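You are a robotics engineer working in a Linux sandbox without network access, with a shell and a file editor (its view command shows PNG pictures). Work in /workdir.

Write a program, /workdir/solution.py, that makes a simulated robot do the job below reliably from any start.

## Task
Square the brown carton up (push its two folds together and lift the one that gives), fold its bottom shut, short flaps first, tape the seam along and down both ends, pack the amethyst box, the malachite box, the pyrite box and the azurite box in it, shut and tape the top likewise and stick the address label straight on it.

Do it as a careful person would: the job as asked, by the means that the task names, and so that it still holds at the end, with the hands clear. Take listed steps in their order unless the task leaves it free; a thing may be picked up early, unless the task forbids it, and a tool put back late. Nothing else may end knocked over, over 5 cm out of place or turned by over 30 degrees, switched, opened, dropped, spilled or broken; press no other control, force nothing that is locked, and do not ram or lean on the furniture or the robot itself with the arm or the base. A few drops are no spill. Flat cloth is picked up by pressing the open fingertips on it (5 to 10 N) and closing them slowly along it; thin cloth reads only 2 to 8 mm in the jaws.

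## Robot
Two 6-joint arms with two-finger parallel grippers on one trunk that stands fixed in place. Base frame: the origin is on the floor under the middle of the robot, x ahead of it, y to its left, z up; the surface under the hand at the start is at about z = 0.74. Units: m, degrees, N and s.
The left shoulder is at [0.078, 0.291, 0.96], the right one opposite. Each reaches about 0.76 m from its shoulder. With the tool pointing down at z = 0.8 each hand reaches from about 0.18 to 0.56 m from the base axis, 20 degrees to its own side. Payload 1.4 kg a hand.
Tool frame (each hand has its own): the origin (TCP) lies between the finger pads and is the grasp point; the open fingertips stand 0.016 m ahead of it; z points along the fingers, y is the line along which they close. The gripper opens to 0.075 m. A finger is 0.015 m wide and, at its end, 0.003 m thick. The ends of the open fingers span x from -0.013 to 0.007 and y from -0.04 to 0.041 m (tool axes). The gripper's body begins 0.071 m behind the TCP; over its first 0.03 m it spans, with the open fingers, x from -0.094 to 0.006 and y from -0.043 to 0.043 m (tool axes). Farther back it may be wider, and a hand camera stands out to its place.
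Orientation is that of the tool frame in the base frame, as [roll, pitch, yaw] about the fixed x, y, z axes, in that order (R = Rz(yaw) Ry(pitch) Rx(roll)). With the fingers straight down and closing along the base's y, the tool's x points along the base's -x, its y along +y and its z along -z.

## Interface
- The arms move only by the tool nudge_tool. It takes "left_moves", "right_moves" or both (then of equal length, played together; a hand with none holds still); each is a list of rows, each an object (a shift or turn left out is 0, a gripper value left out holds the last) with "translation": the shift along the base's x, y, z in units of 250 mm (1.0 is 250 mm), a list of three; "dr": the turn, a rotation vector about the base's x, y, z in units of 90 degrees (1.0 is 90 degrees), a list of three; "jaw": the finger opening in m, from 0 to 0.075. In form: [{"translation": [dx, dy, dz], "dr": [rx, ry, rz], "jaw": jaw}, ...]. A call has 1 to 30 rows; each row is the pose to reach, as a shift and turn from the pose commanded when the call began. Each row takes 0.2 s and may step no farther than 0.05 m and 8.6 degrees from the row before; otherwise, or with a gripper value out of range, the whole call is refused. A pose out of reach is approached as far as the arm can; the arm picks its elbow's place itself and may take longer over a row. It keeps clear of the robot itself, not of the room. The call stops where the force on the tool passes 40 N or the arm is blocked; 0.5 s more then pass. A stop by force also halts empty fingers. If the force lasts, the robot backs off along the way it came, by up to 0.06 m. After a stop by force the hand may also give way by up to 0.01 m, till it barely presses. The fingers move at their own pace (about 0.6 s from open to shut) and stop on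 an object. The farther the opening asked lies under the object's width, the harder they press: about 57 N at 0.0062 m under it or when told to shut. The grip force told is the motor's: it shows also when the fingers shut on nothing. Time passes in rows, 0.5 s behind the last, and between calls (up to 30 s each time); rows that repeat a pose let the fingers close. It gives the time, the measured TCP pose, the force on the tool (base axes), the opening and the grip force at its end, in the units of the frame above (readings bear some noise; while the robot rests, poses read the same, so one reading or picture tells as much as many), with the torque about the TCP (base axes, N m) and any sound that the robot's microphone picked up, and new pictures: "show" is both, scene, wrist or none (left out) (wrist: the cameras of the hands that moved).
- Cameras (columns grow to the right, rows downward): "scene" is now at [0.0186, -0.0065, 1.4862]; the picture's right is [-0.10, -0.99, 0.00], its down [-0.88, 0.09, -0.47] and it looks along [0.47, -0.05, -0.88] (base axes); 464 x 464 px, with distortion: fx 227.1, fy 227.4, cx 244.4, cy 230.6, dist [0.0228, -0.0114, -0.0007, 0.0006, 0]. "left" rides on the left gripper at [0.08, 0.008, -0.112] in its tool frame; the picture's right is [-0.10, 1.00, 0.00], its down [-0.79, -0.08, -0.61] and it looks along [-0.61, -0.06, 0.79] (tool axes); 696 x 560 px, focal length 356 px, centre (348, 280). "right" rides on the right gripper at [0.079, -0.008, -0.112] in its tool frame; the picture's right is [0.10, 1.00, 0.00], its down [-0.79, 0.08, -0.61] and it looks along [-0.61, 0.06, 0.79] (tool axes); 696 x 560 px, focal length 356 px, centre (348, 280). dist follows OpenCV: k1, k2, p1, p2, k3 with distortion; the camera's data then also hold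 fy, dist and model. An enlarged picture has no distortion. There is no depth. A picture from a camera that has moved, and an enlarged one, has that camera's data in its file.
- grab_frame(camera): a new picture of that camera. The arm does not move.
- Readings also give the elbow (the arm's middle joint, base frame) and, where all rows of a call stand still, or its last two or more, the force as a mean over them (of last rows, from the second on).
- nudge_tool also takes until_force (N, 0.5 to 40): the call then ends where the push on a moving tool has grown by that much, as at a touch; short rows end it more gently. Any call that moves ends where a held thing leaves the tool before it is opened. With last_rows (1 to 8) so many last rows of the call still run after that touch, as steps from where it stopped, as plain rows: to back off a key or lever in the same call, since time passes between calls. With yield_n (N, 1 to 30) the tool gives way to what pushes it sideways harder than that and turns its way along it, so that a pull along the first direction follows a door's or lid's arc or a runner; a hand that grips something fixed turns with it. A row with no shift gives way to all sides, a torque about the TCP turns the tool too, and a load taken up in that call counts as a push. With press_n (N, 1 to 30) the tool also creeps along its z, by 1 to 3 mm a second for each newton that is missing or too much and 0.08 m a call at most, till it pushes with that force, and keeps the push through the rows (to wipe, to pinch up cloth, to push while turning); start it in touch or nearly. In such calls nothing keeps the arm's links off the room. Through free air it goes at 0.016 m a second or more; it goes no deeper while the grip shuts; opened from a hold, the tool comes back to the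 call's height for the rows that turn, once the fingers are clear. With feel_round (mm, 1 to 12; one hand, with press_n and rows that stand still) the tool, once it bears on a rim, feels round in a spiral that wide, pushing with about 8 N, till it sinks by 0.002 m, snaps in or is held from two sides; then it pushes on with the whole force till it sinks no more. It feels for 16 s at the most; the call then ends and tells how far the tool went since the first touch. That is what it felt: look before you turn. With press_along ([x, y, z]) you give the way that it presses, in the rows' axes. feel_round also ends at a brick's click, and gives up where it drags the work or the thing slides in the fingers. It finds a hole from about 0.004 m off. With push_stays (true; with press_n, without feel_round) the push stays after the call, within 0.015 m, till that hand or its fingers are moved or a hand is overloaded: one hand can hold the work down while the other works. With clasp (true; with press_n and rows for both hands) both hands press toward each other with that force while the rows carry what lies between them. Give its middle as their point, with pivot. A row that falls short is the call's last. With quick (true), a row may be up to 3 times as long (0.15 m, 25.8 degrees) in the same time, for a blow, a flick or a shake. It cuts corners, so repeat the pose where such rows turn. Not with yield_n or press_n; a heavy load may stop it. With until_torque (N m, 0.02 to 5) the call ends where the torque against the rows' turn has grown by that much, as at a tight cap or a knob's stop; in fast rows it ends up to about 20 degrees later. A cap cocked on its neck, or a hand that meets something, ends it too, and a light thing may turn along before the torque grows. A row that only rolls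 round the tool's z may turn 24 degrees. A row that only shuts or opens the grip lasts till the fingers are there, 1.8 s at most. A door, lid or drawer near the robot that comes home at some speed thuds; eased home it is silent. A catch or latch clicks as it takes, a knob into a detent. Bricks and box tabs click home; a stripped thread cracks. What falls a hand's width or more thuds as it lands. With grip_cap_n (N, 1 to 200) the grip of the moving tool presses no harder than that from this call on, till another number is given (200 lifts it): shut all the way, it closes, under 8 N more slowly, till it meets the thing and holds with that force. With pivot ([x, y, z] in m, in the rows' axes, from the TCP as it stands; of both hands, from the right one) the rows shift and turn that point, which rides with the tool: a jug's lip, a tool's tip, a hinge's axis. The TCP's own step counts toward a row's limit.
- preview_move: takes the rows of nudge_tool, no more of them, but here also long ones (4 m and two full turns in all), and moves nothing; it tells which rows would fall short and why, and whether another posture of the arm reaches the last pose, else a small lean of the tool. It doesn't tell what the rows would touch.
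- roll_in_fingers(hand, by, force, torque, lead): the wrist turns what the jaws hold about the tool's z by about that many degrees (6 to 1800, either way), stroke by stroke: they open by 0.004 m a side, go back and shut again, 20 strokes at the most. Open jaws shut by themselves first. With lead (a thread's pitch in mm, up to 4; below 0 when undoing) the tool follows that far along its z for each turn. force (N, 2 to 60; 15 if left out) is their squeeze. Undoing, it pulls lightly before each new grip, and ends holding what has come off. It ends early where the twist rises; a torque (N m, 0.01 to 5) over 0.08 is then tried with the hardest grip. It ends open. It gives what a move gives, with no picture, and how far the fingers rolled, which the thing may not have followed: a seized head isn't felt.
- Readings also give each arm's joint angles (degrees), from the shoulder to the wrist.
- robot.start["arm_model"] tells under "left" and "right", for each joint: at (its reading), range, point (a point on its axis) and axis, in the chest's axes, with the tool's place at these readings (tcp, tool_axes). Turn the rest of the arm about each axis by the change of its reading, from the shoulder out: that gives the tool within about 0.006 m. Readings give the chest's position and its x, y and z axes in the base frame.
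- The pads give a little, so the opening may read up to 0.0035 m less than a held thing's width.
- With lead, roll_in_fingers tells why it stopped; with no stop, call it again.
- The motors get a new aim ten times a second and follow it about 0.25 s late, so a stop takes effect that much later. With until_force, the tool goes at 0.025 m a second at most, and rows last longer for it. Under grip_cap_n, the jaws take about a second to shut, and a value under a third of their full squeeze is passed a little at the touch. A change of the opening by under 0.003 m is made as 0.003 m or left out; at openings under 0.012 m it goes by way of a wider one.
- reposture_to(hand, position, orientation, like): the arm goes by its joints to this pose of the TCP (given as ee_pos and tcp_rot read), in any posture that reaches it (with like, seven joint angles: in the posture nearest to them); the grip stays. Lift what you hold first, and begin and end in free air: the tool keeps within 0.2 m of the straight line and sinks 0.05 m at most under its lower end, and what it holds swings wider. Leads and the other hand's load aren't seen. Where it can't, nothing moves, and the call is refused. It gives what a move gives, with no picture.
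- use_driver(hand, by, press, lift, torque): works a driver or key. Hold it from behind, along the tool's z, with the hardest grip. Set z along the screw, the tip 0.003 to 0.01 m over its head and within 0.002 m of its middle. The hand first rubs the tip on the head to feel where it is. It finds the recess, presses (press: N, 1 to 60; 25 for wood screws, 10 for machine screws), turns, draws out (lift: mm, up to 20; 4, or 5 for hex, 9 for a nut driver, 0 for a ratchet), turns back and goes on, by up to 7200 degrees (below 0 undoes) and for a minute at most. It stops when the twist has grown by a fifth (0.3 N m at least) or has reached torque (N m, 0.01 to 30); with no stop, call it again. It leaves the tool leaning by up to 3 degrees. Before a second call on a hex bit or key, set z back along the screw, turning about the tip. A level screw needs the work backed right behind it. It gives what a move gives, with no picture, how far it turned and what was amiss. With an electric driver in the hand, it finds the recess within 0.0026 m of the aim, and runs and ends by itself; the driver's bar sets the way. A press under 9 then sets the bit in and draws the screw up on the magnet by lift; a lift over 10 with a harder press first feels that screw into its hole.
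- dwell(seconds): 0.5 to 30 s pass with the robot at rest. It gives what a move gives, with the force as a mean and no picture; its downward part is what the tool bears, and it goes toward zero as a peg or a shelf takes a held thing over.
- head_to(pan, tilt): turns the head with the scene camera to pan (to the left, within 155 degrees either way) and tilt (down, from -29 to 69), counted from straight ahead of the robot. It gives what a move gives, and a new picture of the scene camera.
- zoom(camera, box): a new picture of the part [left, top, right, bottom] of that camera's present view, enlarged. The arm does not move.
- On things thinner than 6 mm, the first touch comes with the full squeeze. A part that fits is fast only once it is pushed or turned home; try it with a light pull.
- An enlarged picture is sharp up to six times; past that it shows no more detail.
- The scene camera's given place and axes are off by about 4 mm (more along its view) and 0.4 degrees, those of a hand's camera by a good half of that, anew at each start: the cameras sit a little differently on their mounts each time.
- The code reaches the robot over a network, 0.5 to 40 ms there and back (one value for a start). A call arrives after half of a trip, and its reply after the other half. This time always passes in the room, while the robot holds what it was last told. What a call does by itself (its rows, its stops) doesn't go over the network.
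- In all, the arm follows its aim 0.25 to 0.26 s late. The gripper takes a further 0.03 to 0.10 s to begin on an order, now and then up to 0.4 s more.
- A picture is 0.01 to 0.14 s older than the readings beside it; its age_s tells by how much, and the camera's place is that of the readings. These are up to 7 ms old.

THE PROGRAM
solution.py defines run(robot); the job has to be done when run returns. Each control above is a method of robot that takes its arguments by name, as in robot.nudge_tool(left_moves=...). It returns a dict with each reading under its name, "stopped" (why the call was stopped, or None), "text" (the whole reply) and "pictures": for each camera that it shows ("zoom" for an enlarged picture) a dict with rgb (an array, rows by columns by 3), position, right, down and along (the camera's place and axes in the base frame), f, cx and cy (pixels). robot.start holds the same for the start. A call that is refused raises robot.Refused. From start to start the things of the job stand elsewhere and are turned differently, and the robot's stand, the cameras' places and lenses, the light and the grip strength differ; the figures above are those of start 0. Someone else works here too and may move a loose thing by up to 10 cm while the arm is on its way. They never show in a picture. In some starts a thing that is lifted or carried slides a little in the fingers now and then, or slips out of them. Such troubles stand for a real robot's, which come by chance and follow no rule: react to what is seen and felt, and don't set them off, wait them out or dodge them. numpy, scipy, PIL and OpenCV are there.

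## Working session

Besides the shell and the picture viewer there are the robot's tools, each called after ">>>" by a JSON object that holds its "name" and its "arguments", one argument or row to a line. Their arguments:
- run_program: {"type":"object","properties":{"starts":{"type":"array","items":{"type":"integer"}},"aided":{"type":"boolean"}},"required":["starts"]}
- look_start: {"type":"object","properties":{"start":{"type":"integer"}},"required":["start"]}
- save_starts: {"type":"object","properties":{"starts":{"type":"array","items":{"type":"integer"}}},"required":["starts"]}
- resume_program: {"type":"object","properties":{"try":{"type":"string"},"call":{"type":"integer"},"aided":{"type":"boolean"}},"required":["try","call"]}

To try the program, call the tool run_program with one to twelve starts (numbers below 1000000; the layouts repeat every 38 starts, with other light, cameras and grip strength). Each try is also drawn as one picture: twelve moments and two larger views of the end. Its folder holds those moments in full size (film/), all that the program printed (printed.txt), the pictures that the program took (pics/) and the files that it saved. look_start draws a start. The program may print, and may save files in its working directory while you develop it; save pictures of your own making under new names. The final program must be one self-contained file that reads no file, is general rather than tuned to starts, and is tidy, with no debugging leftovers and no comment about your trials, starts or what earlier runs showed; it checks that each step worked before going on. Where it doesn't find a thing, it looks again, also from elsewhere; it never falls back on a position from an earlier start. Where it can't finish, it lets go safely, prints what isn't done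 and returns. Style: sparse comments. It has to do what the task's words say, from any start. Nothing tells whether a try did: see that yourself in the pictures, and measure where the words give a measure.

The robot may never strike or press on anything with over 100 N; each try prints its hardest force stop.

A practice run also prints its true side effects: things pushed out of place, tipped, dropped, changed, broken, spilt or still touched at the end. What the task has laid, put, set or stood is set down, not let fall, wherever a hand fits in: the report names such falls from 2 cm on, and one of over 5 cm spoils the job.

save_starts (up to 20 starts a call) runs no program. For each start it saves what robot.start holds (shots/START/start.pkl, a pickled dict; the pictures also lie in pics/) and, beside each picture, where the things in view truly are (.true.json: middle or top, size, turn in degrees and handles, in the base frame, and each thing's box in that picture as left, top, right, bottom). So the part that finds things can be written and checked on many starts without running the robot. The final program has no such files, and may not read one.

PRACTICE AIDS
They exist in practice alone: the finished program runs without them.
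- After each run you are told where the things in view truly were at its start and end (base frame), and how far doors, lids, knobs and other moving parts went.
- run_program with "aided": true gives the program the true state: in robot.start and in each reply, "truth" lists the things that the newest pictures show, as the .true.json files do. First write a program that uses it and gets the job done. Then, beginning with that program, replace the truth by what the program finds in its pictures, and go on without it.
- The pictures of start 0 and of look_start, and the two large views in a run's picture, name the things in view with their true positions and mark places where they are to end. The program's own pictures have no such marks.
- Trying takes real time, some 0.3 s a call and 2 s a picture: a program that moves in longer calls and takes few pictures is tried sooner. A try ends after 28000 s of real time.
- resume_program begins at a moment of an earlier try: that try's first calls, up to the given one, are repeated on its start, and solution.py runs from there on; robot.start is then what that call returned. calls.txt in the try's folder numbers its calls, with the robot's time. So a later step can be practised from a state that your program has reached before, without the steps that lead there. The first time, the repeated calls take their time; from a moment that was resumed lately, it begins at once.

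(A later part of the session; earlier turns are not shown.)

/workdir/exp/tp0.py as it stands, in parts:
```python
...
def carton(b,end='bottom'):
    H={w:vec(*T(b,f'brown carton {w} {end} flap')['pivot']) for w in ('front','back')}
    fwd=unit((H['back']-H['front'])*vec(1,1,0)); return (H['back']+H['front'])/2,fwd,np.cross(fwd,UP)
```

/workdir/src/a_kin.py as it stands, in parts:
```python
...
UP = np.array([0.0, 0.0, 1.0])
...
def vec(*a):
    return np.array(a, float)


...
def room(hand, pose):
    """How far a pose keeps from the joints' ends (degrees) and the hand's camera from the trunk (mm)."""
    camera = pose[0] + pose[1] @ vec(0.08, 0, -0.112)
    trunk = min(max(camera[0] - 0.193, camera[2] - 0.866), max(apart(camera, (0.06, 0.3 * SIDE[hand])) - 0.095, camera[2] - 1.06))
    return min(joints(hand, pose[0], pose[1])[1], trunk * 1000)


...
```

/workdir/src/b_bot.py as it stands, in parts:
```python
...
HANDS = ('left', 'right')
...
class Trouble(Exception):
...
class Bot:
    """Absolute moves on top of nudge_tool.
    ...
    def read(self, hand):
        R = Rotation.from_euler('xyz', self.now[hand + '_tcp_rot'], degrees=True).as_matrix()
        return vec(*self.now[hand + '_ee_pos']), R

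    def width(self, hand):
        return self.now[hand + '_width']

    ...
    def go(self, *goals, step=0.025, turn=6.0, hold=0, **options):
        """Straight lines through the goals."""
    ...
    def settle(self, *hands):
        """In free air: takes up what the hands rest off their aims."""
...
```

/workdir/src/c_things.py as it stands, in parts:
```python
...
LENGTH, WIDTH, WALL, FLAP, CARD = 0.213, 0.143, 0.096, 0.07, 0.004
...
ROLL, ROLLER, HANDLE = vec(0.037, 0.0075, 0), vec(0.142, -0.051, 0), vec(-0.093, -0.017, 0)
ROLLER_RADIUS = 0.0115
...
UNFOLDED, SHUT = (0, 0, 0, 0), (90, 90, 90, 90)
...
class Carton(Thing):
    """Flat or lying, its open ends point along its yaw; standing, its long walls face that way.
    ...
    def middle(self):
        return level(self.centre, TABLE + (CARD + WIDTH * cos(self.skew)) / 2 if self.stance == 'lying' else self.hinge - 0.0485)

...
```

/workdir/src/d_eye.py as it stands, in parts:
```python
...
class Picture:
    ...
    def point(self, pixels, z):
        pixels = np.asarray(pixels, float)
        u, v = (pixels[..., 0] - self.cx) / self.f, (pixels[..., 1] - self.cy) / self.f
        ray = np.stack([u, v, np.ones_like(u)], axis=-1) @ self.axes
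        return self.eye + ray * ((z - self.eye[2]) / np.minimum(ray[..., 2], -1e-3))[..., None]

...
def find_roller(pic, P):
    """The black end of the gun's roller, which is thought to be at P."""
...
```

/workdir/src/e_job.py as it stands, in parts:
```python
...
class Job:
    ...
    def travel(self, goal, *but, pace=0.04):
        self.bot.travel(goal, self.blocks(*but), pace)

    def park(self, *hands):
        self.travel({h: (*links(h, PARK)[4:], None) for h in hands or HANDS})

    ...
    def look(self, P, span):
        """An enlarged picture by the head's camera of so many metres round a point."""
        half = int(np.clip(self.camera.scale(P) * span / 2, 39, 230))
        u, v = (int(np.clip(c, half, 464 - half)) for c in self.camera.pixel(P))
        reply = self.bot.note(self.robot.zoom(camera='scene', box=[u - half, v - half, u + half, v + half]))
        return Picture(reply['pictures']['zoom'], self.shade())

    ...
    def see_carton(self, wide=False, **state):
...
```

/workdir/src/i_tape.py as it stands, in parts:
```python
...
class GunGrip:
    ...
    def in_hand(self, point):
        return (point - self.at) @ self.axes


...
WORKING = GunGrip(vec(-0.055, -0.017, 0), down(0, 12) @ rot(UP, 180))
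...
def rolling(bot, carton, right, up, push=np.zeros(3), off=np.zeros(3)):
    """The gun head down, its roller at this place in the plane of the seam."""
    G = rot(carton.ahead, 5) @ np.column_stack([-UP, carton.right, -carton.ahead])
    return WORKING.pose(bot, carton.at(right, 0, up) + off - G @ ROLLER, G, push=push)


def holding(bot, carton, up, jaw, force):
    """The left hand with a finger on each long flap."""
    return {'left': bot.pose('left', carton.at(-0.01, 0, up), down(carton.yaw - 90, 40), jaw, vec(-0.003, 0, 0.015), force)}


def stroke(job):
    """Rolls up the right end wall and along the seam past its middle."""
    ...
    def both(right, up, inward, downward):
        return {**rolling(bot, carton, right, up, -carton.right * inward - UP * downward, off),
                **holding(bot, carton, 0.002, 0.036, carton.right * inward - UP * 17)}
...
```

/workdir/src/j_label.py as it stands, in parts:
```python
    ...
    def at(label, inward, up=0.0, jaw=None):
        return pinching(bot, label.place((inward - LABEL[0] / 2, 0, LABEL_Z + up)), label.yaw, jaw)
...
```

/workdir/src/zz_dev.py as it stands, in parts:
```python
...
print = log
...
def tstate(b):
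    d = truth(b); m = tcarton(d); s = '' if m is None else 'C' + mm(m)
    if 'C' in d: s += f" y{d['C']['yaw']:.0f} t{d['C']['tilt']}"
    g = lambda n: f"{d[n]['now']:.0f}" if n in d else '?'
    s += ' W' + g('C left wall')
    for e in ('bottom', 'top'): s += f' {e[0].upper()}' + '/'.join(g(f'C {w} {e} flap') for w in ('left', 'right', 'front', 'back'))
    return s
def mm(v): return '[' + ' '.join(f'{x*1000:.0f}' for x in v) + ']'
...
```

```bash
cd /workdir && cat src/i_tape.py src/j_label.py src/z_run.py src/zz_dev.py; cat tools/logs.sh tools/mv.sh tools/ck.py tools/build.py; ls exp
```

```text
# -------------------------------------------------------------------- tape

GUN_WEIGHT, GUN_BALANCE = UP * 4.5, vec(0.02, -0.005, -0.003)
GUN_BALLS = np.array([(*(ROLL + heading(a) * 0.028), 0.028) for a in range(0, 360, 60)]
                     + [(0.105, -0.025, 0, 0.028), (0.135, -0.04, 0, 0.028), (0.14, -0.005, 0, 0.028)]
                     + [(x, -0.017, 0, 0.015) for x in (-0.14, -0.11)])


@dataclass(frozen=True, eq=False)
class GunGrip:
    """Where the right hand holds the handle, and its axes, in those of the gun."""
    at: np.ndarray
    axes: np.ndarray

    def pose(self, bot, origin, G, jaw=None, push=None):
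        """Without a push the table bears the gun."""
        P, R = origin + G @ self.at, G @ self.axes
        if push is None:
            return {'right': bot.pose('right', P, R, jaw, np.zeros(3))}
        torque = np.cross(G @ (ROLLER - self.at), push) + np.cross(G @ (GUN_BALANCE - self.at), GUN_WEIGHT)
        return {'right': bot.pose('right', P, R, jaw, np.zeros(3), push + GUN_WEIGHT, torque)}

    def over(self, bot, gun, up=0.0, jaw=None, held=False):
        return self.pose(bot, gun.place(UP * (GUN_Z + up)), rot(UP, gun.yaw), jaw, np.zeros(3) if held else None)

    def reach(self, bot, gun):
        return min(room('right', self.over(bot, gun, up, held=held)['right']) for up, held in ((0, False), (0.06, False), (0.05, True)))

    def in_hand(self, point):
        return (point - self.at) @ self.axes


# The wrist can bring the gun to the carton only with the second grip, and it takes that only on a gun that points well to the left.
CARRYING = [GunGrip(vec(-0.07, -0.017, 0), down(0, lean)) for lean in (20, 8, 32, -4)]
WORKING = GunGrip(vec(-0.055, -0.017, 0), down(0, 12) @ rot(UP, 180))


def take_gun(job, grip):
    bot = job.bot
    for _ in range(3):
        job.travel(grip.over(bot, job.gun, 0.06, 0.06))
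        bot.settle('right')
        seen, score = fit(job.look_from('right'), job.gun, 0.022, 10, 0.012)
        print('   gun', round(score, 2), mm(seen.centre - job.gun.centre), round(seen.yaw - job.gun.yaw))
        if score > 0.4:
            break
        job.look_round()
    else:
        raise Trouble('the tape gun does not stay put')
    bot.go(grip.over(bot, seen, 0.025))
    bot.settle('right')
    bot.go(grip.over(bot, seen), step=0.012)
    if abs(bot.grip('right', 0, rows=6, grip_cap_n=200) - 0.021) > 0.005:
        bot.grip('right', 0.06)
        raise Trouble('the tape gun is not in the fingers')
    job.gun, job.gun_grip = None, grip
    bot.load['right'] = (np.column_stack([grip.in_hand(GUN_BALLS[:, :3]), GUN_BALLS[:, 3]]),)
    bot.go(grip.over(bot, seen, 0.005, held=True), grip.over(bot, seen, 0.03, held=True), step=0.015)


def put_gun(job, there):
    bot, grip = job.bot, job.gun_grip
    job.travel(grip.over(bot, there, 0.03, held=True), pace=0.03)
    bot.go(grip.over(bot, there, 0.002, held=True), grip.over(bot, there), step=0.008)
    bot.load['right'] = ()
    job.gun, job.gun_grip = there, None
    bot.grip('right', 0.06)
    bot.go(grip.over(bot, there, 0.06), step=0.02)


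def move_gun(job, there):
    take_gun(job, max(CARRYING, key=lambda grip: min(grip.reach(job.bot, job.gun), grip.reach(job.bot, there), 10)))
    put_gun(job, there)


def gun_stand(job):
    """Where the gun lies between its uses."""
    def cost(gun):
        return (max(0, 12 - WORKING.reach(job.bot, gun)) + max(0, 12 - CARRYING[0].reach(job.bot, gun)) + 0.02 * gun.yaw
                + 200 * max(0, 0.26 - distance(job.spot, gun)) + 300 * max(0, job.table_from + 0.06 - gun.centre[0])
                + 10 * apart(gun.centre, job.gun_home.centre))
    return min((Gun(vec(x, y, 0), yaw) for x in np.arange(0.38, 0.57, 0.03) for y in np.arange(-0.53, -0.35, 0.03)
                for yaw in (42, 50, 60)), key=cost)


def rolling(bot, carton, right, up, push=np.zeros(3), off=np.zeros(3)):
    """The gun head down, its roller at this place in the plane of the seam."""
    G = rot(carton.ahead, 5) @ np.column_stack([-UP, carton.right, -carton.ahead])
    return WORKING.pose(bot, carton.at(right, 0, up) + off - G @ ROLLER, G, push=push)


def holding(bot, carton, up, jaw, force):
    """The left hand with a finger on each long flap."""
    return {'left': bot.pose('left', carton.at(-0.01, 0, up), down(carton.yaw - 90, 40), jaw, vec(-0.003, 0, 0.015), force)}


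def stroke(job):
    """Rolls up the right end wall and along the seam past its middle."""
    bot = job.bot
    wall, top = LENGTH / 2 + 0.0025 + ROLLER_RADIUS, CARD + ROLLER_RADIUS
    job.travel(rolling(bot, job.carton, 0.21, 0.05), pace=0.03)
    job.see_carton()
    bot.go(rolling(bot, job.carton, 0.165, -0.042))
    bot.settle('right')
    roller = bot.point('right', WORKING.in_hand(ROLLER + UP * 0.025))
    seen = find_roller(job.look(roller, 0.2), roller)
    if seen is None:
        raise Trouble('the roller of the tape gun is not to be seen')
    off = roller - seen + job.carton.ahead * (0, 0, 0.009, -0.009)[job.attempt % 4]
    print('   roller', mm(off))

    job.travel(holding(bot, job.carton, 0.075, 0.06, np.zeros(3)))
    bot.settle('left')
    bot.go(*[holding(bot, job.carton, up, jaw, -UP * force) for up, jaw, force in
             ((0.046, 0.06, 0), (0.036, 0.052, 6), (0.024, 0.044, 11), (0.012, 0.038, 13), (0.002, 0.036, 17))], step=0.008, hold=1)
    job.see_carton(flaps=SHUT)
    carton = job.carton

    def both(right, up, inward, downward):
        return {**rolling(bot, carton, right, up, -carton.right * inward - UP * downward, off),
                **holding(bot, carton, 0.002, 0.036, carton.right * inward - UP * 17)}
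    bot.go(both(wall + 0.012, -0.046, 0, 0), both(wall, -0.046, 0, 0), both(wall, -0.046, 6.5, 0), step=0.008, hold=1)
    bot.go(both(wall, -0.006, 6.5, 0), step=0.005, hold=1)
    bot.go(both(wall, -0.004, 1.5, 0), both(wall - 0.003, top - 0.002, 0.5, 0), both(0.104, top, 0, 1), both(0.104, top, 0, 7), step=0.008, hold=1)
    bot.go(both(0.04, top, 1, 7.5), step=0.006)
    bot.go(holding(bot, carton, 0.004, 0.036, -UP * 8), holding(bot, carton, 0.01, 0.036, np.zeros(3)),
           holding(bot, carton, 0.04, 0.036, np.zeros(3)), step=0.015)
    job.park('left')
    bot.go(rolling(bot, carton, -0.035, top, -UP * 7.5, off), step=0.006)
    bot.go(rolling(bot, carton, -0.035, top, off=off), rolling(bot, carton, -0.02, top + 0.03, off=off), step=0.012)
    bot.go(rolling(bot, carton, 0.2, 0.06, off=off))


def end_is_taped(job):
    bot, carton = job.bot, job.carton
    job.travel({'right': bot.pose('right', carton.at(0.165, 0, 0.01), down(carton.yaw + 90, 10), 0.075)})
    bot.settle('right')
    job.look_from('right')
    job.park()
    job.see_carton()
    return True


def tape_end(job):
    stand = gun_stand(job)
    straighten(job)
    job.park('left')
    if job.gun.differs(stand, 0.04, 20) or WORKING.reach(job.bot, job.gun) < 3:
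        move_gun(job, stand)
    take_gun(job, WORKING)
    stroke(job)
    put_gun(job, stand)
    if not end_is_taped(job):
        raise Trouble('the tape did not take')


def return_gun(job):
    job.gun = job.find('tape gun', find_gun, job.gun, 0.4)
    if job.gun.differs(job.gun_home, 0.02, 10):
        move_gun(job, job.gun_home)
        job.park()
        job.gun = job.find('tape gun', find_gun, job.gun, 0.4)
    if job.gun.differs(job.gun_home, 0.03, 18):
        raise Trouble('the tape gun is not back in its place')


# ------------------------------------------------------------------- label

def pinching(bot, P, yaw, jaw=None):
    """The left hand slanting down to P with one finger over the other."""
    return {'left': bot.pose('left', P, frame(heading(yaw) * cos(30) - UP * sin(30), -UP), jaw, vec(-0.003, 0, 0.016))}


def take_label(job):
    bot = job.bot

    def at(label, inward, up=0.0, jaw=None):
        return pinching(bot, label.place((inward - LABEL[0] / 2, 0, LABEL_Z + up)), label.yaw, jaw)
    job.park()
    for _ in range(3):
        job.label = job.find('label', find_label, job.label, 0.35)
        job.travel(at(job.label, -0.035, 0.03, 0.03))
        bot.go(at(job.label, -0.025, 0.005))
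        bot.settle('left')
        seen, score = fit(job.look_from('left'), job.label, 0.018, 10, 0.014)
        print('   label', round(score, 2), mm(seen.centre - job.label.centre), round(seen.yaw - job.label.yaw))
        if score > 0.5:
            break
        job.park()
    else:
        raise Trouble('the label does not stay put')
    bot.go(at(seen, -0.012))
    bot.settle('left')
    bot.go(at(seen, 0.016), step=0.008)
    bot.grip('left', 0, rows=6, grip_cap_n=200)
    bot.go(*[at(seen, inward, up) for inward, up in ((0, 0.005), (-0.02, 0.01), (-0.05, 0.02), (-0.09, 0.045), (-0.11, 0.09))], step=0.01)
    job.look(level(job.label.centre, LABEL_Z), 0.4)


def stick_label(job):
    """Lays it along the seam, on the front wall's side; the right hand presses it on before the left lets go."""
    bot = job.bot
    ahead = -0.021 if job.front_is_near else 0.021

    def lay(carton, right, up, jaw=None):
        return pinching(bot, carton.at(right - 0.043, ahead, up + 0.002), carton.yaw - 90, jaw)

    def press(right, aside, up, force):
        return {'right': bot.pose('right', job.carton.at(right, ahead + aside, up + 0.002), down(job.carton.yaw, 10, 25), 0, force=-UP * force)}
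    straighten(job)
    take_label(job)
    job.travel(lay(job.carton, 0.02, 0.09), pace=0.025)
    bot.settle('left')
    seen, score = fit(job.look_from('left'), job.carton, 0.02, 10, 0.014)
    print('   lay', round(score, 2), mm(seen.centre - job.carton.centre), round(seen.yaw - job.carton.yaw))
    job.look(job.carton.at(), 0.35)
    if score < 0.3:
        job.see_carton()
        seen = job.carton
    bot.go(*[lay(seen, right, up) for right, up in ((0.022, 0.07), (0.012, 0.05), (0.004, 0.03), (0, 0.012), (0, 0.006))], step=0.008)
    job.labelled = True
    job.travel(press(0.035, 0, 0.04, 0))
    bot.go(press(0.035, 0, 0.004, 0), press(0.035, 0, 0, 5), step=0.012)
    bot.go(lay(seen, 0, 0.008, 0.01), hold=3)
    bot.go(lay(seen, -0.04, 0.012), step=0.006)
    bot.go(lay(seen, -0.08, 0.06))
    job.park('left')
    for right, aside in ((0.035, 0), (0, 0), (-0.04, 0)):
        if right != 0.035:
            bot.go(press(right, aside, 0.02, 0), press(right, aside, 0, 0), press(right, aside, 0, 5), step=0.015)
        bot.go(press(right, aside, 0, 0), press(right, aside, 0.02, 0), step=0.015)
    job.park()
    pic = job.see_carton()
    label = find_label([pic], job.carton.hinge + 0.003)
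    print('   stuck', label and (mm(label.centre - job.carton.centre), round(label.yaw - job.carton.yaw)))


STEPS = (survey, calibrate, square_up, stand_up, fold_shut, tape_end, turn_round, tape_end, turn_upright, pack,
         fold_shut, tape_end, turn_round, tape_end, return_gun, stick_label)


def run(robot):
    job = Job(robot)
    for step in STEPS:
        step(job)


import pickle, glob, builtins, traceback, os
np.set_printoptions(precision=3, suppress=True, linewidth=200)
def log(*a):
    with open('log.txt', 'a') as f: builtins.print(*a, file=f)
print = log
KNOWN = {}
def truth(b):
    d = {t['name'].replace('brown carton', 'C'): t for t in b.now.get('truth') or []}; KNOWN.update(d); return d
def tcarton(d):
    for a, c in (('C', 'C back wall'), ('C left wall', 'C right wall'), ('C left top flap', 'C right top flap'), ('C left bottom flap', 'C right bottom flap'), ('C front top flap', 'C back top flap'), ('C front bottom flap', 'C back bottom flap')):
        if a in d and c in d: k = 'pivot' if 'flap' in a else 'centre'; return (vec(*d[a][k]) + vec(*d[c][k])) / 2
def tstate(b):
    d = truth(b); m = tcarton(d); s = '' if m is None else 'C' + mm(m)
    if 'C' in d: s += f" y{d['C']['yaw']:.0f} t{d['C']['tilt']}"
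    g = lambda n: f"{d[n]['now']:.0f}" if n in d else '?'
    s += ' W' + g('C left wall')
    for e in ('bottom', 'top'): s += f' {e[0].upper()}' + '/'.join(g(f'C {w} {e} flap') for w in ('left', 'right', 'front', 'back'))
    return s
def mm(v): return '[' + ' '.join(f'{x*1000:.0f}' for x in v) + ']'
def caller():
    return '<'.join(f.name for f in traceback.extract_stack()[::-1] if f.name[0] not in '<_' and f.name not in ('caller', 'go', 'play', 'run', 'look', 'attempt'))[:48]
_play = Bot.play
def _p(self, paths, **o):
    for h, path in paths.items():
        w = min(path, key=lambda p: room(h, p))
        if room(h, w) < 1.5: log('   !! reach', caller(), h, round(room(h, w)), np.round(joints(h, w[0], w[1])[0]))
    try: _play(self, paths, **o)
    finally:
        with open('moves.txt', 'a') as f: builtins.print(f"{self.now['t']:.0f}", caller()[:30], *[f"{h[0]}{mm(self.point(h))} e{mm(self.read(h)[0]-self.aim[h][0])} w{self.width(h)*1000:.0f}" for h in paths], tstate(self), self.now.pop('sound', ''), file=f)
Bot.play = _p
_Pic = Picture.__init__
def _pi(self, data, shade=None): _Pic(self, data, shade); self.data = data
Picture.__init__ = _pi
SHOTS = []
def _keep(job, pic, kind):
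    os.makedirs('looks', exist_ok=True); b = job.bot
    n = f"looks/{b.now['t']:07.1f}_{len(SHOTS):03d}.pkl"; SHOTS.append(n)
    pickle.dump(dict(data=pic.data, shade=pic.shade, who=caller(), kind=kind, now={k: v for k, v in b.now.items() if k not in ('pictures', 'text')},
                     offset={h: v.copy() for h, v in b.offset.items()}, things=freeze(dict(carton=job.carton, gun=job.gun, label=job.label, **job.boxes))), open(n, 'wb'))
    return pic
def freeze(o):
    if isinstance(o, Thing): return ('THING', type(o).__name__, dict(o.__dict__))
    if isinstance(o, Picture): return ('PIC', o.data)
    if isinstance(o, dict): return {k: freeze(v) for k, v in o.items()}
    return o
def thaw(o):
    if isinstance(o, tuple) and len(o) and isinstance(o[0], str) and o[0] == 'THING': return globals()[o[1]](**o[2])
    if isinstance(o, tuple) and len(o) and isinstance(o[0], str) and o[0] == 'PIC': return Picture(o[1])
    if isinstance(o, dict): return {k: thaw(v) for k, v in o.items()}
    return o
_look, _lookf, _see = Job.look, Job.look_from, Job.see_carton
Job.look = lambda self, *a: _keep(self, _look(self, *a), 'scene')
Job.look_from = lambda self, h: _keep(self, _lookf(self, h), h)
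_fc = find_carton
def find_carton(pic, guess, wide):
    r = _fc(pic, guess, wide); b = JOB.bot; m = tcarton(truth(b))
    e = '' if r is None or m is None else mm((r.centre + KNOWN.get('cam', 0) - m)[:2])
    sc = fit(pic, r or guess, 0.001, 0.5)[1]
    log(f"  {b.now['t']:.0f} see {caller()[12:]}", r and f'{mm(r.centre[:2])} y{r.yaw:.0f} s{r.skew:.0f}', f'sc{sc:.2f} err{e}', tstate(b))
    return r
def _key(b): return (round(b.now['t'], 1), *b.now['left_ee_pos'], *b.now['right_ee_pos'])
def run(robot):
    global JOB
    job = JOB = Job(robot); b = job.bot; first = 0
    if b.now['t'] > 1:
        for fn in sorted(glob.glob('/workdir/runs/*/ck_*.pkl'))[::-1]:
            ck = pickle.load(open(fn, 'rb'))
            if abs(ck['key'][0] - b.now['t']) < 0.35 and np.allclose(ck['key'][1:], _key(b)[1:], atol=0.0012):
                job.__dict__.update(thaw(ck['job'])); b.__dict__.update(ck['bot']); KNOWN.update(ck['known']); first = ck['i']; log('resumed', fn); break
        else: log('NO CHECKPOINT'); return
    for i, step in enumerate(STEPS):
        if i < first: continue
        pickle.dump(dict(key=_key(b), i=i, known=KNOWN, job=freeze({k: v for k, v in job.__dict__.items() if k not in ('robot', 'bot')}),
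                         bot={k: v for k, v in b.__dict__.items() if k not in ('robot', 'now')}), open(f'ck_{i:02d}.pkl', 'wb'))
        if i >= LAST: break
        log(f"== {i} {step.__name__} t={b.now['t']}")
        try: DO(job, step)
        except Exception as e:
            log('FAILED', repr(e) if isinstance(e, Trouble) else traceback.format_exc()[-900:]); log(tstate(b)); job.look((0.42, -0.1, 0.8), 0.8); return
        if i == 0 and b.now.get('truth'):
            d = truth(b); es = [vec(*d[n + ' box']['centre']) - k.centre for n, k in job.boxes.items() if n + ' box' in d]
            KNOWN['cam'] = level(np.mean(es, axis=0)) if es else np.zeros(3)
            if CHEAT:
                for h in HANDS: b.offset[h] = KNOWN['cam'].copy()
            log('  cam', mm(KNOWN['cam'][:2]), 'flat', mm(job.carton.centre[:2]), round(job.carton.yaw), job.carton.turned, 'spot', mm(job.spot[:2]), 'edge', round(job.table_from, 2), 'gun', mm(job.gun.centre[:2]), round(job.gun.yaw))
        if step is calibrate: log('  offsets', *[mm(b.offset[h]) for h in HANDS])
    log('end', b.now['t'], tstate(b))
def DO(job, step):
    for job.attempt in range(4):
        try: return step(job)
        except Trouble as e:
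            log('  TROUBLE', e)
            if step is not square_up or job.attempt == 3: raise
            job.bot.go({h: job.bot.shifted(h, UP * 0.05) for h in HANDS}); job.look_round()
LAST = 99; CHEAT = False
#!/bin/bash
# logs.sh [run number] : logs of the newest run (env W width, G grep -v pattern)
cd /workdir/runs; n=${1:-$(ls | tail -1 | cut -d_ -f1)}
for d in ${n}_*; do echo "##### $d"; grep -v "${G:-^XXX}" $d/log.txt | cut -c1-${W:-150}; tail -5 $d/printed.txt 2>/dev/null | grep -v '^$' | cut -c1-200; done
#!/bin/bash
# mv.sh [run_start] : compact moves
cd /workdir/runs; d=${1:-$(ls | tail -1)}
awk '{ $2=substr($2,1,12); print}' $d/moves.txt | sed -e 's/ e\[[^]]*\]//g' | cut -c1-${W:-150}
#!/usr/bin/env python3
# ck.py RUN : call numbers at which the steps begin
import sys,re
d='/workdir/runs/'+sys.argv[1]; calls=[(int(l.split()[0]),float(l.split()[1])) for l in open(d+'/calls.txt') if l[:1].isdigit()]
out=[]
for l in open(d+'/log.txt'):
    m=re.match(r'== (\d+) (\w+) t=([\d.]+)',l)
    if m and float(m[3])>0: t=float(m[3]); out.append(f"{m[1]} {m[2]}:{max((c for c in calls if abs(c[1]-t)<=min(abs(k[1]-t) for k in calls)+1e-6),key=lambda c:c[0])[0]}")
print(' | '.join(out),'| last',calls[-1])
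#!/usr/bin/env python3
# build.py            final program;   build.py dev [python lines...]   with the dev hooks
import sys,glob
parts=[f for f in sorted(glob.glob('/workdir/src/*.py')) if len(sys.argv)>1 or 'zz_' not in f]
s=''.join(open(f).read() for f in parts)+''.join(a+'\n' for a in sys.argv[2:])
compile(s,'solution.py','exec')
open('/workdir/solution.py','w').write(s)
print('built',len(s.splitlines()),'lines')
cl1.py
cl2.py
fl1.py
fl2.py
fl3.py
fl4.py
fl5.py
fl6.py
fl7.py
fold.py
fr.py
gr1.py
gr2.py
gr3.py
gr4.py
gr5.py
gun0.py
gun1.py
gun2.py
gun3.py
hf1.py
hk1.py
hk2.py
lb1.py
lb2.py
op0.py
op1.py
op2.py
op3.py
shape.py
sq1.py
sq2.py
sq3.py
sq4.py
st0.py
st1.py
st2.py
survey.py
tp0.py
tp1.py
tp2.py
tp3.py
tp4.py
tp5.py
yw0.py
yw1.py
```

```bash
cd /workdir && cat exp/tp5.py | head -90; ls runs | tail -12; python3 tools/ck.py 080_start4; cat runs/080_start4/log.txt | cut -c1-160 | tail -32
```

```text
def run(robot):
    b=Bot(robot); restore(b,'038_start4','039_start4'); C=(0.42,-0.16,0.9)
    M,fwd,e=carton(b); print(M,fwd); t=-e
    b.move(left=[lhold(M,fwd,e,-0.01,z,0.036,-UP*f) for z,f in ((0.004,8),(0.01,0),(0.04,0))],step=0.015)
    b.swing(left=(vec(0.36,0.3,1.0),down(-10,20)))
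    top=0.004+RR+0.001
    b.move(right=[gaim(M+e*0.034+UP*(top+0.025),gunframe(t,5))])
    def dab(s,f,lat=0,yaw=0,roll=0):
        G=rot(UP,yaw)@rot(t,roll)@gunframe(t,5); P=M+e*s+fwd*lat+UP*(top+0.025*abs(sn(roll)))
        b.move(right=[gaim(P+UP*0.02,G)]); b.move(right=[gaim(P+UP*0.002,G),gaim(P,G,-UP*f)],step=0.008,hold=2)
        d=roller(b)-M; g=T(b,'red tape gun')
        print((s,f,lat,yaw,roll),'-> roller',np.round([d@e*1000,d@fwd*1000,d[2]*1000]),'F',np.round(b.force('right'),1),g and (g['yaw'],g['tilt']))
        b.move(right=[gaim(P+UP*0.002,G),gaim(P+UP*0.02,G)],step=0.015)
    for k in range(4):
        dab(-0.013,7,roll=(16,11,7,4)[k]); dab(-0.039,(1.5,2.5,3.5,5)[k]); dab(-0.065,7,lat=(0.024,0.018,0.013,0.009)[k]); dab(-0.092,7,yaw=(28,20,14,8)[k])
        b.move(right=[gaim(M+e*0.1+UP*0.06,gunframe(t,10))]); snap(b,C,50,str(k),True)
078_start1
078_start4
078_start7
078_start8
079_start1
079_start4
079_start7
079_start8
080_start1
080_start4
080_start7
080_start8
1 calibrate:5 | 2 square_up:14 | 3 stand_up:62 | 4 fold_shut:73 | 5 tape_end:109 | last (159, 322.7)
== 0 survey t=0.0
  cam [3 -3] flat [425 -102] -1 False spot [370 -70] edge 0.29 gun [458 -404] 11
== 1 calibrate t=6.5
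  offsets [6 -1 0] [3 2 0]
== 2 square_up t=14.5
  116 see see_carton<square_up<DO [401 -54] y-9 s0 sc0.52 err  y-99 t0 W? B?/-0/?/? T?/?/?/?
== 3 stand_up t=115.8
  121 see see_carton<hover<take_by_ends<tip_ov [399 -56] y-9 s-3 sc0.53 err[-2 -2] C[404 -57 814] y-99 t0 W92 B0/-0/?/0 T0/-0/?/0
  137 see see_carton<tip_over<stand_up<DO [375 -70] y0 s0 sc0.54 err[2 -3] C[376 -70 859] y-90 t90 W91 B0/-0/0/0 T0/-0/?/?
== 4 fold_shut t=136.7
  139 see see_carton<hover<fold_short_flaps<fo [374 -70] y-0 s0 sc0.54 err[1 -3] C[376 -70 859] y-90 t90 W91 B0/-0/0/0 T0/-0/?/?
  174 see see_carton<fold_shut<DO [373 -71] y2 s-3 sc0.45 err  y-89 t90 W? B?/100/-2/? T?/-0/?/?
  182 see see_carton<hover<fold_long_flaps<fol [373 -71] y2 s-3 sc0.46 err[1 -3] C[376 -72 859] y-89 t90 W88 B99/100/-2/-1 T?/?/0/1
  218 see see_carton<fold_shut<DO [374 -70] y-7 s-3 sc0.59 err  y-97 t90 W? B?/99/?/? T?/-0/?/?
== 5 tape_end t=218.3
   gun 0.74 [17 4 -6] -5
   gun 0.77 [-13 -8 -7] 1
  256 see see_carton<stroke<tape_end<DO [374 -70] y-7 s-3 sc0.59 err[1 -2] C[376 -70 859] y-97 t90 W? B99/99/53/53 T?/-0/?/?
   roller [15 4 0]
  269 see see_carton<stroke<tape_end<DO [375 -69] y-7 s-3 sc0.55 err[0 -2] C[378 -70 859] y-97 t90 W87 B99/99/91/91 T?/?/0/?
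  321 see see_carton<end_is_taped<tape_end<DO None sc0.17 err  y-82 t90 W87 B?/?/?/? T?/?/?/?
  321 see see_carton<see_carton<end_is_taped<t None sc0.21 err  y-82 t90 W87 B?/?/?/? T?/?/?/?
  TROUBLE the carton is not as expected
FAILED Trouble('the carton is not as expected')
 y-82 t90 W87 B?/?/?/? T?/?/?/?
```

```bash
cd /workdir && cat tools/vis.py tools/show.py tools/mont.py | head -90; grep -n "stroke" runs/080_start4/moves.txt | cut -c1-200
```

```text
import glob,pickle,time,sys,json
exec(''.join(open(f).read() for f in sorted(glob.glob('/workdir/src/[a-x]*.py'))))
np.set_printoptions(precision=4,suppress=True,linewidth=200)
def draw(pic,things,k=1.0,pitch=0.006):
    im=cv2.resize(np.clip(pic.rgb,0,255).astype('u1'),None,fx=k,fy=k,interpolation=cv2.INTER_CUBIC)
    for t in things:
        if t is None: continue
        for u,v in pic.pixel(t.place(outline(pic,t,pitch)[0])): cv2.circle(im,(int(((u+.5)*k-.5)*8),int(((v+.5)*k-.5)*8)),5,(0,255,255),-1,cv2.LINE_AA,3)
    return im
def sheet(ims,cols,w=None,fn='/tmp/m.png'):
    h0,w0=ims[0].shape[:2]; w=w or w0; ims=[cv2.resize(i,(w,w*h0//w0),interpolation=cv2.INTER_AREA) for i in ims]
    while len(ims)%cols: ims.append(ims[0]*0)
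    cv2.imwrite(fn,np.vstack([np.hstack(ims[i:i+cols]) for i in range(0,len(ims),cols)])[:,:,::-1])
# show.py RUN pattern [indices...] : saved looks with the believed things drawn in
import sys
exec(open('/workdir/tools/vis.py').read())
def thaw(o): return globals()[o[1]](**o[2]) if o else None
def looks(run,pat=''):
    out=[]
    for f in sorted(glob.glob(f'/workdir/runs/{run}/looks/*.pkl')):
        d=pickle.load(open(f,'rb'))
        if pat in d['kind']+' '+d['who']: d['pic']=Picture(d['data'],d['shade']); d['things']={k:thaw(v) for k,v in d['things'].items()}; d['f']=f[-15:-4]; out.append(d)
    return out
if __name__=='__main__' and len(sys.argv)>1:
    ls=looks(sys.argv[1],sys.argv[2]); print(len(ls)); ls=[ls[int(i)] for i in sys.argv[3:]] or ls
    print([(d['f'],d['who'][:14]) for d in ls])
    ims=[cv2.resize(draw(d['pic'],[] if os.environ.get('P') else d['things'].values()),(560,500)) for d in ls] if (os:=__import__('os')) else 0
    sheet(ims,min(3,len(ims)),int(os.environ.get('W',460)))
#!/usr/bin/env python3
"""mont.py out.png cols width files..."""
import sys,os
from PIL import Image, ImageDraw
out,cols,w=sys.argv[1],int(sys.argv[2]),int(sys.argv[3])
fs=sys.argv[4:]
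ims=[Image.open(f).convert('RGB') for f in fs]
ims=[i.resize((w,int(i.height*w/i.width)),Image.LANCZOS) for i in ims]
h=max(i.height for i in ims)
rows=(len(ims)+cols-1)//cols
M=Image.new('RGB',(cols*w,rows*h))
d=ImageDraw.Draw(M)
for k,i in enumerate(ims):
    M.paste(i,((k%cols)*w,(k//cols)*h))
    d.text(((k%cols)*w+3,(k//cols)*h+3),os.path.basename(fs[k])[:-4],fill=(255,255,0))
M.save(out)
99:256 travel<travel<stroke<tape_end< r[358 -330 1153] e[-5 1 -38] w22 C[376 -70 859] y-97 t90 W? B99/99/53/53 T?/-0/?/? 
100:256 travel<travel<stroke<tape_end< r[358 -330 1153] e[-5 1 -38] w22 C[376 -70 859] y-97 t90 W? B99/99/53/53 T?/-0/?/? 
101:257 stroke<tape_end<DO r[362 -285 1062] e[-9 -0 -36] w22 C[376 -70 859] y-97 t90 W? B99/99/53/53 T?/-0/?/2 
102:258 settle<stroke<tape_end<DO r[373 -285 1092] e[3 0 -7] w22 C[376 -70 859] y-97 t90 W? B99/99/53/53 T?/-0/?/2 
103:264 travel<travel<stroke<tape_end< l[376 -54 979] e[1 5 -4] w60 C[376 -70 859] y-97 t90 W87 B99/99/53/53 T?/?/?/2 
104:264 settle<stroke<tape_end<DO l[376 -60 983] e[1 -1 1] w60 C[376 -70 859] y-97 t90 W87 B99/99/53/53 T?/?/?/2 
105:269 stroke<tape_end<DO l[368 -55 912] e[25 -46 73] w37 C[378 -70 859] y-97 t90 W87 B99/99/91/91 T?/?/0/? 
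106:273 stroke<tape_end<DO r[394 -236 1088] e[3 -39 -36] w22 l[367 -58 914] e[24 -15 65] w37 C[378 -70 859] y-97 t90 W87 B99/99/91/91 T?/?/-0/? 
107:276 stroke<tape_end<DO r[397 -199 1149] e[7 -3 -14] w22 l[367 -59 914] e[24 -15 65] w37 C[378 -70 859] y-97 t90 W87 B99/99/91/91 T?/?/-0/? 
108:280 stroke<tape_end<DO r[380 -226 1099] e[2 1 9] w22 l[368 -56 913] e[24 -46 74] w37 C[378 -70 859] y-97 t90 W87 B99/99/91/91 T?/?/-0/? 
109:283 stroke<tape_end<DO r[385 -183 1089] e[-2 -25 -3] w22 l[368 -56 913] e[24 -41 73] w37 C[378 -70 859] y-97 t90 W87 B99/99/91/91 T?/?/-0/? 
110:285 stroke<tape_end<DO l[375 -62 949] e[-1 -3 1] w37 C[384 -48 859] y-96 t90 W87 B99/99/60/60 T?/?/?/2 
111:290 travel<travel<park<stroke<tape l[137 484 932] e[-0 -3 1] w37 C[448 71 859] y-82 t90 W? B99/99/53/53 T?/0/-0/? 
112:293 stroke<tape_end<DO r[400 -90 1101] e[4 0 11] w22 C[448 71 859] y-82 t90 W? B99/99/53/53 T?/0/-0/? 
113:296 stroke<tape_end<DO r[409 -96 1180] e[7 3 5] w22 C[448 71 859] y-82 t90 W87 B99/99/53/53 T?/0/?/? 
114:298 stroke<tape_end<DO r[385 -316 1197] e[9 0 -5] w22 C[448 71 859] y-82 t90 W87 B?/99/?/? T?/?/?/? 
```

```bash
cd /workdir && python3 - <<'E'
import re
p='src/i_tape.py'; s=open(p).read()
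s=s.replace("""    bot.go(rolling(bot, job.carton, 0.165, -0.042))
    bot.settle('right')
    roller = bot.point('right', WORKING.in_hand(ROLLER + UP * 0.025))
    seen = find_roller(job.look(roller, 0.2), roller)
    if seen is None:
        raise Trouble('the roller of the tape gun is not to be seen')
    off = roller - seen + job.carton.ahead * (0, 0, 0.009, -0.009)[job.attempt % 4]
""","""    bot.go(rolling(bot, job.carton, 0.165, -0.042))
    roller = bot.point('right', WORKING.in_hand(ROLLER + UP * 0.025))
    seen = find_roller(job.look(roller, 0.2), roller)
    if seen is None:
        raise Trouble('the roller of the tape gun is not to be seen')
    off = job.carton.at(0.165, -0.025, -0.042) - seen + job.carton.ahead * (0, 0, 0.009, -0.009)[job.attempt % 4]
""")
s=s.replace("""both(0.104, top, 0, 1), both(0.104, top, 0, 7), step=0.008, hold=1)""","""both(0.098, top, 0, 1), both(0.098, top, 0, 7), step=0.008, hold=1)""")
open(p,'w').write(s)
p='src/zz_dev.py'; s=open(p).read()
s=s.replace("""w{self.width(h)*1000:.0f}" for h in paths], tstate(self),""","""w{self.width(h)*1000:.0f}" for h in paths], rollpos(self), tstate(self),""")
s=s.replace("_play = Bot.play","""def rollpos(b):
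    if JOB.gun_grip is not WORKING: return ''
    c = JOB.carton; d = b.point('right', WORKING.in_hand(ROLLER)) - c.at(); return 'R' + mm((d @ c.right, d @ c.ahead, d[2]))
_play = Bot.play""")
open(p,'w').write(s)
E
python3 tools/build.py dev
```

```text
built 1850 lines
```

>>> {"name": "resume_program", "arguments": {
  "try": "080_start4",
  "call": 109,
  "aided": true
}}

```text
start 4: the program ran to its end; ended at 324 s after 50 calls; force stops 0; side effects: none; picture: runs/081_start4/film.png
truly, at the start (base frame, m): brown carton middle [0.43, -0.035, 0.742], turned -90.0 degrees; amethyst box middle [0.335, 0.172, 0.757], turned -85.0 degrees; brown carton inside top [0.387, -0.035, 0.813], turned -90.0 degrees; malachite box middle [0.328, 0.37, 0.757], turned -53.0 degrees; pyrite box middle [0.577, 0.111, 0.757], turned 16.0 degrees; azurite box middle [0.462, 0.319, 0.757], turned -9.0 degrees; address label middle [0.56, 0.22, 0.815], turned -90.0 degrees; brown carton left bottom flap middle [0.35, 0.0, 0.748], turned to 0.0 degrees (shut 90.0, open 0.0); brown carton front bottom flap middle [0.346, -0.035, 0.742], turned to 0.0 degrees (shut 90.0, open 0.0); brown carton left wall middle [0.429, 0.0, 0.748], turned to 2.0 degrees (shut 90.0, open 0.0); brown carton back bottom flap middle [0.346, -0.175, 0.751], turned to 0.0 degrees (shut 90.0, open 0.0); brown carton back wall middle [0.43, -0.175, 0.751], turned to 178.0 degrees (shut 90.0, open 0.0); brown carton left top flap middle [0.509, 0.0, 0.748], turned to 0.0 degrees (shut 90.0, open 0.0); brown carton front top flap middle [0.513, -0.035, 0.742], turned to 0.0 degrees (shut 90.0, open 0.0); label feeder middle [0.586, 0.22, 0.777], turned -90.0 degrees; brown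 carton back top flap middle [0.513, -0.175, 0.751], turned to 0.0 degrees (shut 90.0, open 0.0)
truly, at the end (base frame, m): brown carton middle [0.369, 0.102, 0.859], turned -102.0 degrees; amethyst box middle [0.335, 0.172, 0.757], turned -85.0 degrees; brown carton inside top [0.44, 0.088, 0.901], turned -102.0 degrees; malachite box middle [0.328, 0.37, 0.757], turned -53.0 degrees; pyrite box middle [0.419, 0.229, 0.757], turned -4.0 degrees; azurite box middle [0.462, 0.319, 0.757], turned -9.0 degrees; address label middle [0.56, 0.22, 0.815], turned -90.0 degrees; red tape gun middle [0.469, -0.409, 0.769], turned 45.0 degrees; brown carton left wall middle [0.461, 0.189, 0.859], turned to 87.3 degrees (shut 90.0, open 0.0)
truly, parts that move: brown carton left bottom flap turns from 90 (shut) to 0 (open) degrees: 0 at the start, 0 to 163 on the way, 98.8 at the end; brown carton front bottom flap turns from 90 (shut) to 0 (open) degrees: 0 at the start, -1.5 to 90.6 on the way, 53.3 at the end; brown carton left wall turns from 90 (shut) to 0 (open) degrees: 2 at the start, 2 to 135 on the way, 87.3 at the end; brown carton back bottom flap turns from 90 (shut) to 0 (open) degrees: 0 at the start, -1.4 to 90.6 on the way, 53.4 at the end; brown carton back wall turns from 90 (shut) to 0 (open) degrees: 178 at the start, 45 to 178 on the way, 92.7 at the end; brown carton left top flap turns from 90 (shut) to 0 (open) degrees: 0 at the start, 0 to 0 on the way, 0 at the end; brown carton front top flap turns from 90 (shut) to 0 (open) degrees: 0 at the start, -0.2 to 2.3 on the way, -0 at the end; brown carton back top flap turns from 90 (shut) to 0 (open) degrees: 0 at the start, 0 to 2 on the way, 1.3 at the end
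```

```bash
cd /workdir && cat runs/081_start4/log.txt | cut -c1-160; grep "stroke" runs/081_start4/moves.txt | cut -c1-200
```

```text
resumed /workdir/runs/080_start4/ck_05.pkl
== 5 tape_end t=218.3
   gun 0.71 [20 2 -5] -5
   gun 0.76 [-15 -9 -8] 1
  258 see see_carton<stroke<tape_end<DO [373 -70] y-7 s-3 sc0.58 err[0 -2] C[376 -70 859] y-97 t90 W? B99/99/53/53 T?/-0/?/?
   roller [10 17 -5]
  270 see see_carton<stroke<tape_end<DO [374 -69] y-7 s-3 sc0.55 err[-0 -2] C[377 -70 859] y-97 t90 W87 B99/99/91/90 T?/?/0/?
  321 see see_carton<end_is_taped<tape_end<DO None sc0.18 err  y-102 t90 W87 B?/?/?/? T?/?/?/?
  321 see see_carton<see_carton<end_is_taped<t None sc0.19 err  y-102 t90 W87 B?/?/?/? T?/?/?/?
  TROUBLE the carton is not as expected
FAILED Trouble('the carton is not as expected')
 y-102 t90 W87 B?/?/?/? T?/?/?/?
258 travel<travel<stroke<tape_end< r[356 -333 1152] e[-6 -2 -38] w22 R[211 -0 52] C[376 -70 859] y-97 t90 W? B99/99/53/53 T?/-0/?/? 
258 travel<travel<stroke<tape_end< r[356 -333 1152] e[-6 -2 -38] w22 R[211 -0 52] C[376 -70 859] y-97 t90 W? B99/99/53/53 T?/-0/?/? 
259 stroke<tape_end<DO r[362 -288 1064] e[-8 -3 -34] w22 R[166 2 -36] C[376 -70 859] y-97 t90 W? B99/99/53/53 T?/-0/?/2 
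265 travel<travel<stroke<tape_end< l[373 -57 978] e[-2 2 -4] w60 R[166 2 -37] C[376 -70 859] y-97 t90 W87 B99/99/53/53 T0/?/?/2 
265 settle<stroke<tape_end<DO l[375 -60 984] e[1 -1 1] w60 R[166 2 -37] C[376 -70 859] y-97 t90 W87 B99/99/53/53 T?/?/0/2 
270 stroke<tape_end<DO l[370 -52 913] e[28 -43 74] w37 R[166 2 -37] C[377 -70 859] y-97 t90 W87 B99/99/91/90 T0/?/0/? 
275 stroke<tape_end<DO r[376 -226 1049] e[-11 -44 -69] w22 l[368 -57 914] e[26 -14 65] w37 R[106 7 -52] C[378 -70 859] y-97 t90 W87 B99/99/91/91 T?/?/0/? 
277 stroke<tape_end<DO r[375 -226 1084] e[-10 -42 -73] w22 l[369 -57 914] e[26 -14 65] w37 R[106 5 -17] C[378 -70 859] y-97 t90 W87 B99/99/91/91 T?/?/0/? 
281 stroke<tape_end<DO r[367 -211 1062] e[-7 -3 -22] w22 l[369 -54 913] e[27 -44 74] w37 R[120 -32 -40] C[378 -70 859] y-97 t90 W87 B99/99/91/91 T?/?/0/? 
284 stroke<tape_end<DO r[370 -173 1052] e[-12 -28 -34] w22 l[370 -54 913] e[27 -40 73] w37 R[107 -35 -51] C[378 -70 859] y-97 t90 W87 B99/99/91/91 T?/?/-0/? 
286 stroke<tape_end<DO l[377 -59 950] e[1 -1 2] w37 R[82 -33 -49] C[386 -46 859] y-100 t90 W87 B99/99/61/59 T?/?/-0/2 
292 travel<travel<park<stroke<tape l[141 487 932] e[3 0 1] w37 R[67 -31 -45] C[439 84 859] y-102 t90 W? B99/99/53/53 T?/-0/-0/? 
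295 stroke<tape_end<DO r[384 -79 1061] e[-6 -2 -22] w22 R[-6 -25 -42] C[439 84 859] y-102 t90 W? B99/99/53/53 T?/-0/-0/? 
297 stroke<tape_end<DO r[394 -85 1140] e[-3 1 -28] w22 R[-41 9 40] C[439 84 859] y-102 t90 W87 B99/99/53/53 T?/-0/?/? 
299 stroke<tape_end<DO r[369 -306 1161] e[-3 -2 -34] w22 R[183 14 61] C[440 84 859] y-102 t90 W87 B?/99/?/? T?/?/?/? 
```

```bash
cd /workdir && python3 - <<'E'
p='src/i_tape.py'; s=open(p).read()
a=s.index("def stroke(job):"); b=s.index("def end_is_taped")
s=s[:a]+'''def stroke(job):
    """Rolls up the right end wall and along the seam past its middle."""
    bot = job.bot
    wall, top = LENGTH / 2 + 0.0025 + ROLLER_RADIUS, CARD + ROLLER_RADIUS
    job.travel(rolling(bot, job.carton, 0.21, 0.05), pace=0.03)
    job.see_carton()
    bot.go(rolling(bot, job.carton, 0.165, -0.042))
    end = bot.point('right', WORKING.in_hand(ROLLER + UP * 0.025))
    seen = find_roller(job.look(end, 0.2), end)
    if seen is None:
        raise Trouble('the roller of the tape gun is not to be seen')
    bias = end - seen + job.carton.ahead * (0, 0, 0.009, -0.009)[job.attempt % 4]
    print('   roller', mm(bias))

    job.travel(holding(bot, job.carton, 0.075, 0.06, np.zeros(3)))
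    bot.settle('left')
    bot.go(*[holding(bot, job.carton, up, jaw, -UP * force) for up, jaw, force in
             ((0.046, 0.06, 0), (0.036, 0.052, 6), (0.024, 0.044, 11), (0.012, 0.038, 13), (0.002, 0.036, 17))], step=0.008, hold=1)
    job.see_carton(flaps=SHUT)
    carton, lag = job.carton, np.zeros(3)

    def miss(right, up):
        return carton.at(right, 0, up) + bias - bot.point('right', WORKING.in_hand(ROLLER))

    def gun(right, up, inward=0.0, downward=0.0):
        return rolling(bot, carton, right, up, -carton.right * inward - UP * downward, bias + lag)

    def both(right, up, inward=0.0, downward=0.0):
        return {**gun(right, up, inward, downward), **holding(bot, carton, 0.002, 0.036, carton.right * inward - UP * 17)}

    def bring(right, up):
        for _ in range(3):
            bot.go(both(right, up), step=0.015)
            if np.linalg.norm(miss(right, up)) < 0.005:
                break
            lag[:] = np.clip(lag + miss(right, up), -0.03, 0.03)
        lag[:] = carton.ahead * (lag @ carton.ahead)
    bring(wall + 0.015, -0.046)
    bot.go(both(wall, -0.046), both(wall, -0.046, 6.5), step=0.008, hold=1)
    bot.go(both(wall, 0, 6.5), step=0.005, hold=1)
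    bot.go(both(wall + 0.004, 0), both(wall, top + 0.024), step=0.01)
    bring(0.095, top + 0.014)
    bot.go(both(0.095, top), both(0.095, top, 0, 7), step=0.008, hold=1)
    if miss(0.095, top)[2] > 0.022:
        raise Trouble('the roller slid off the end')
    bot.go(both(0.03, top, 1, 7.5), step=0.006)
    bot.go(holding(bot, carton, 0.004, 0.036, -UP * 8), holding(bot, carton, 0.01, 0.036, np.zeros(3)),
           holding(bot, carton, 0.04, 0.036, np.zeros(3)), step=0.015)
    job.park('left')
    bot.go(gun(-0.045, top, 0, 7.5), step=0.006)
    bot.go(gun(-0.04, top), gun(-0.02, top + 0.04), step=0.012)
    bot.go(gun(0.2, 0.06))


'''+s[b:]
open(p,'w').write(s)
E
python3 tools/build.py dev
cat > /tmp/r.py <<'E'
exec(open('/workdir/tools/vis.py').read())
class B:
    offset={h:np.zeros(3) for h in HANDS}
    pose=Bot.pose
for x,y in ((0.34,-0.07),(0.37,-0.07),(0.44,-0.07),(0.37,0),(0.44,0),(0.37,-0.14)):
  for st in ('bottom up','upright'):
    c=Carton(vec(x,y,0),0,st)
    print(x,y,st,[round(room('right',rolling(B(),c,r,0.0155,-UP*7.5)['right'])) for r in (0.1,0,-0.04,-0.07,-0.1)],[round(room('right',rolling(B(),c,r,0.055)['right'])) for r in (0.1,0,-0.04,-0.07,-0.1)])
E
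python3 /tmp/r.py
```

```text
built 1868 lines
0.34 -0.07 bottom up [40, 37, 32, 29, 27] [44, 36, 31, 27, 25]
0.34 -0.07 upright [23, 32, 32, 29, 27] [35, 36, 31, 27, 25]
0.37 -0.07 bottom up [41, 43, 37, 34, 31] [50, 42, 36, 33, 30]
0.37 -0.07 upright [25, 34, 37, 34, 31] [37, 42, 36, 33, 30]
0.44 -0.07 bottom up [48, 53, 47, 43, 40] [60, 52, 46, 43, 39]
0.44 -0.07 upright [34, 42, 47, 43, 40] [44, 52, 46, 43, 39]
0.37 0 bottom up [46, 34, 31, 28, 27] [47, 33, 29, 26, 25]
0.37 0 upright [31, 34, 31, 28, 27] [42, 33, 29, 26, 25]
0.44 0 bottom up [53, 43, 39, 37, 35] [57, 43, 38, 36, 33]
0.44 0 upright [39, 43, 39, 37, 35] [49, 43, 38, 36, 33]
0.37 -0.14 bottom up [40, 43, 46, 43, 39] [46, 53, 47, 42, 37]
0.37 -0.14 upright [24, 27, 31, 34, 38] [35, 39, 42, 42, 37]
```

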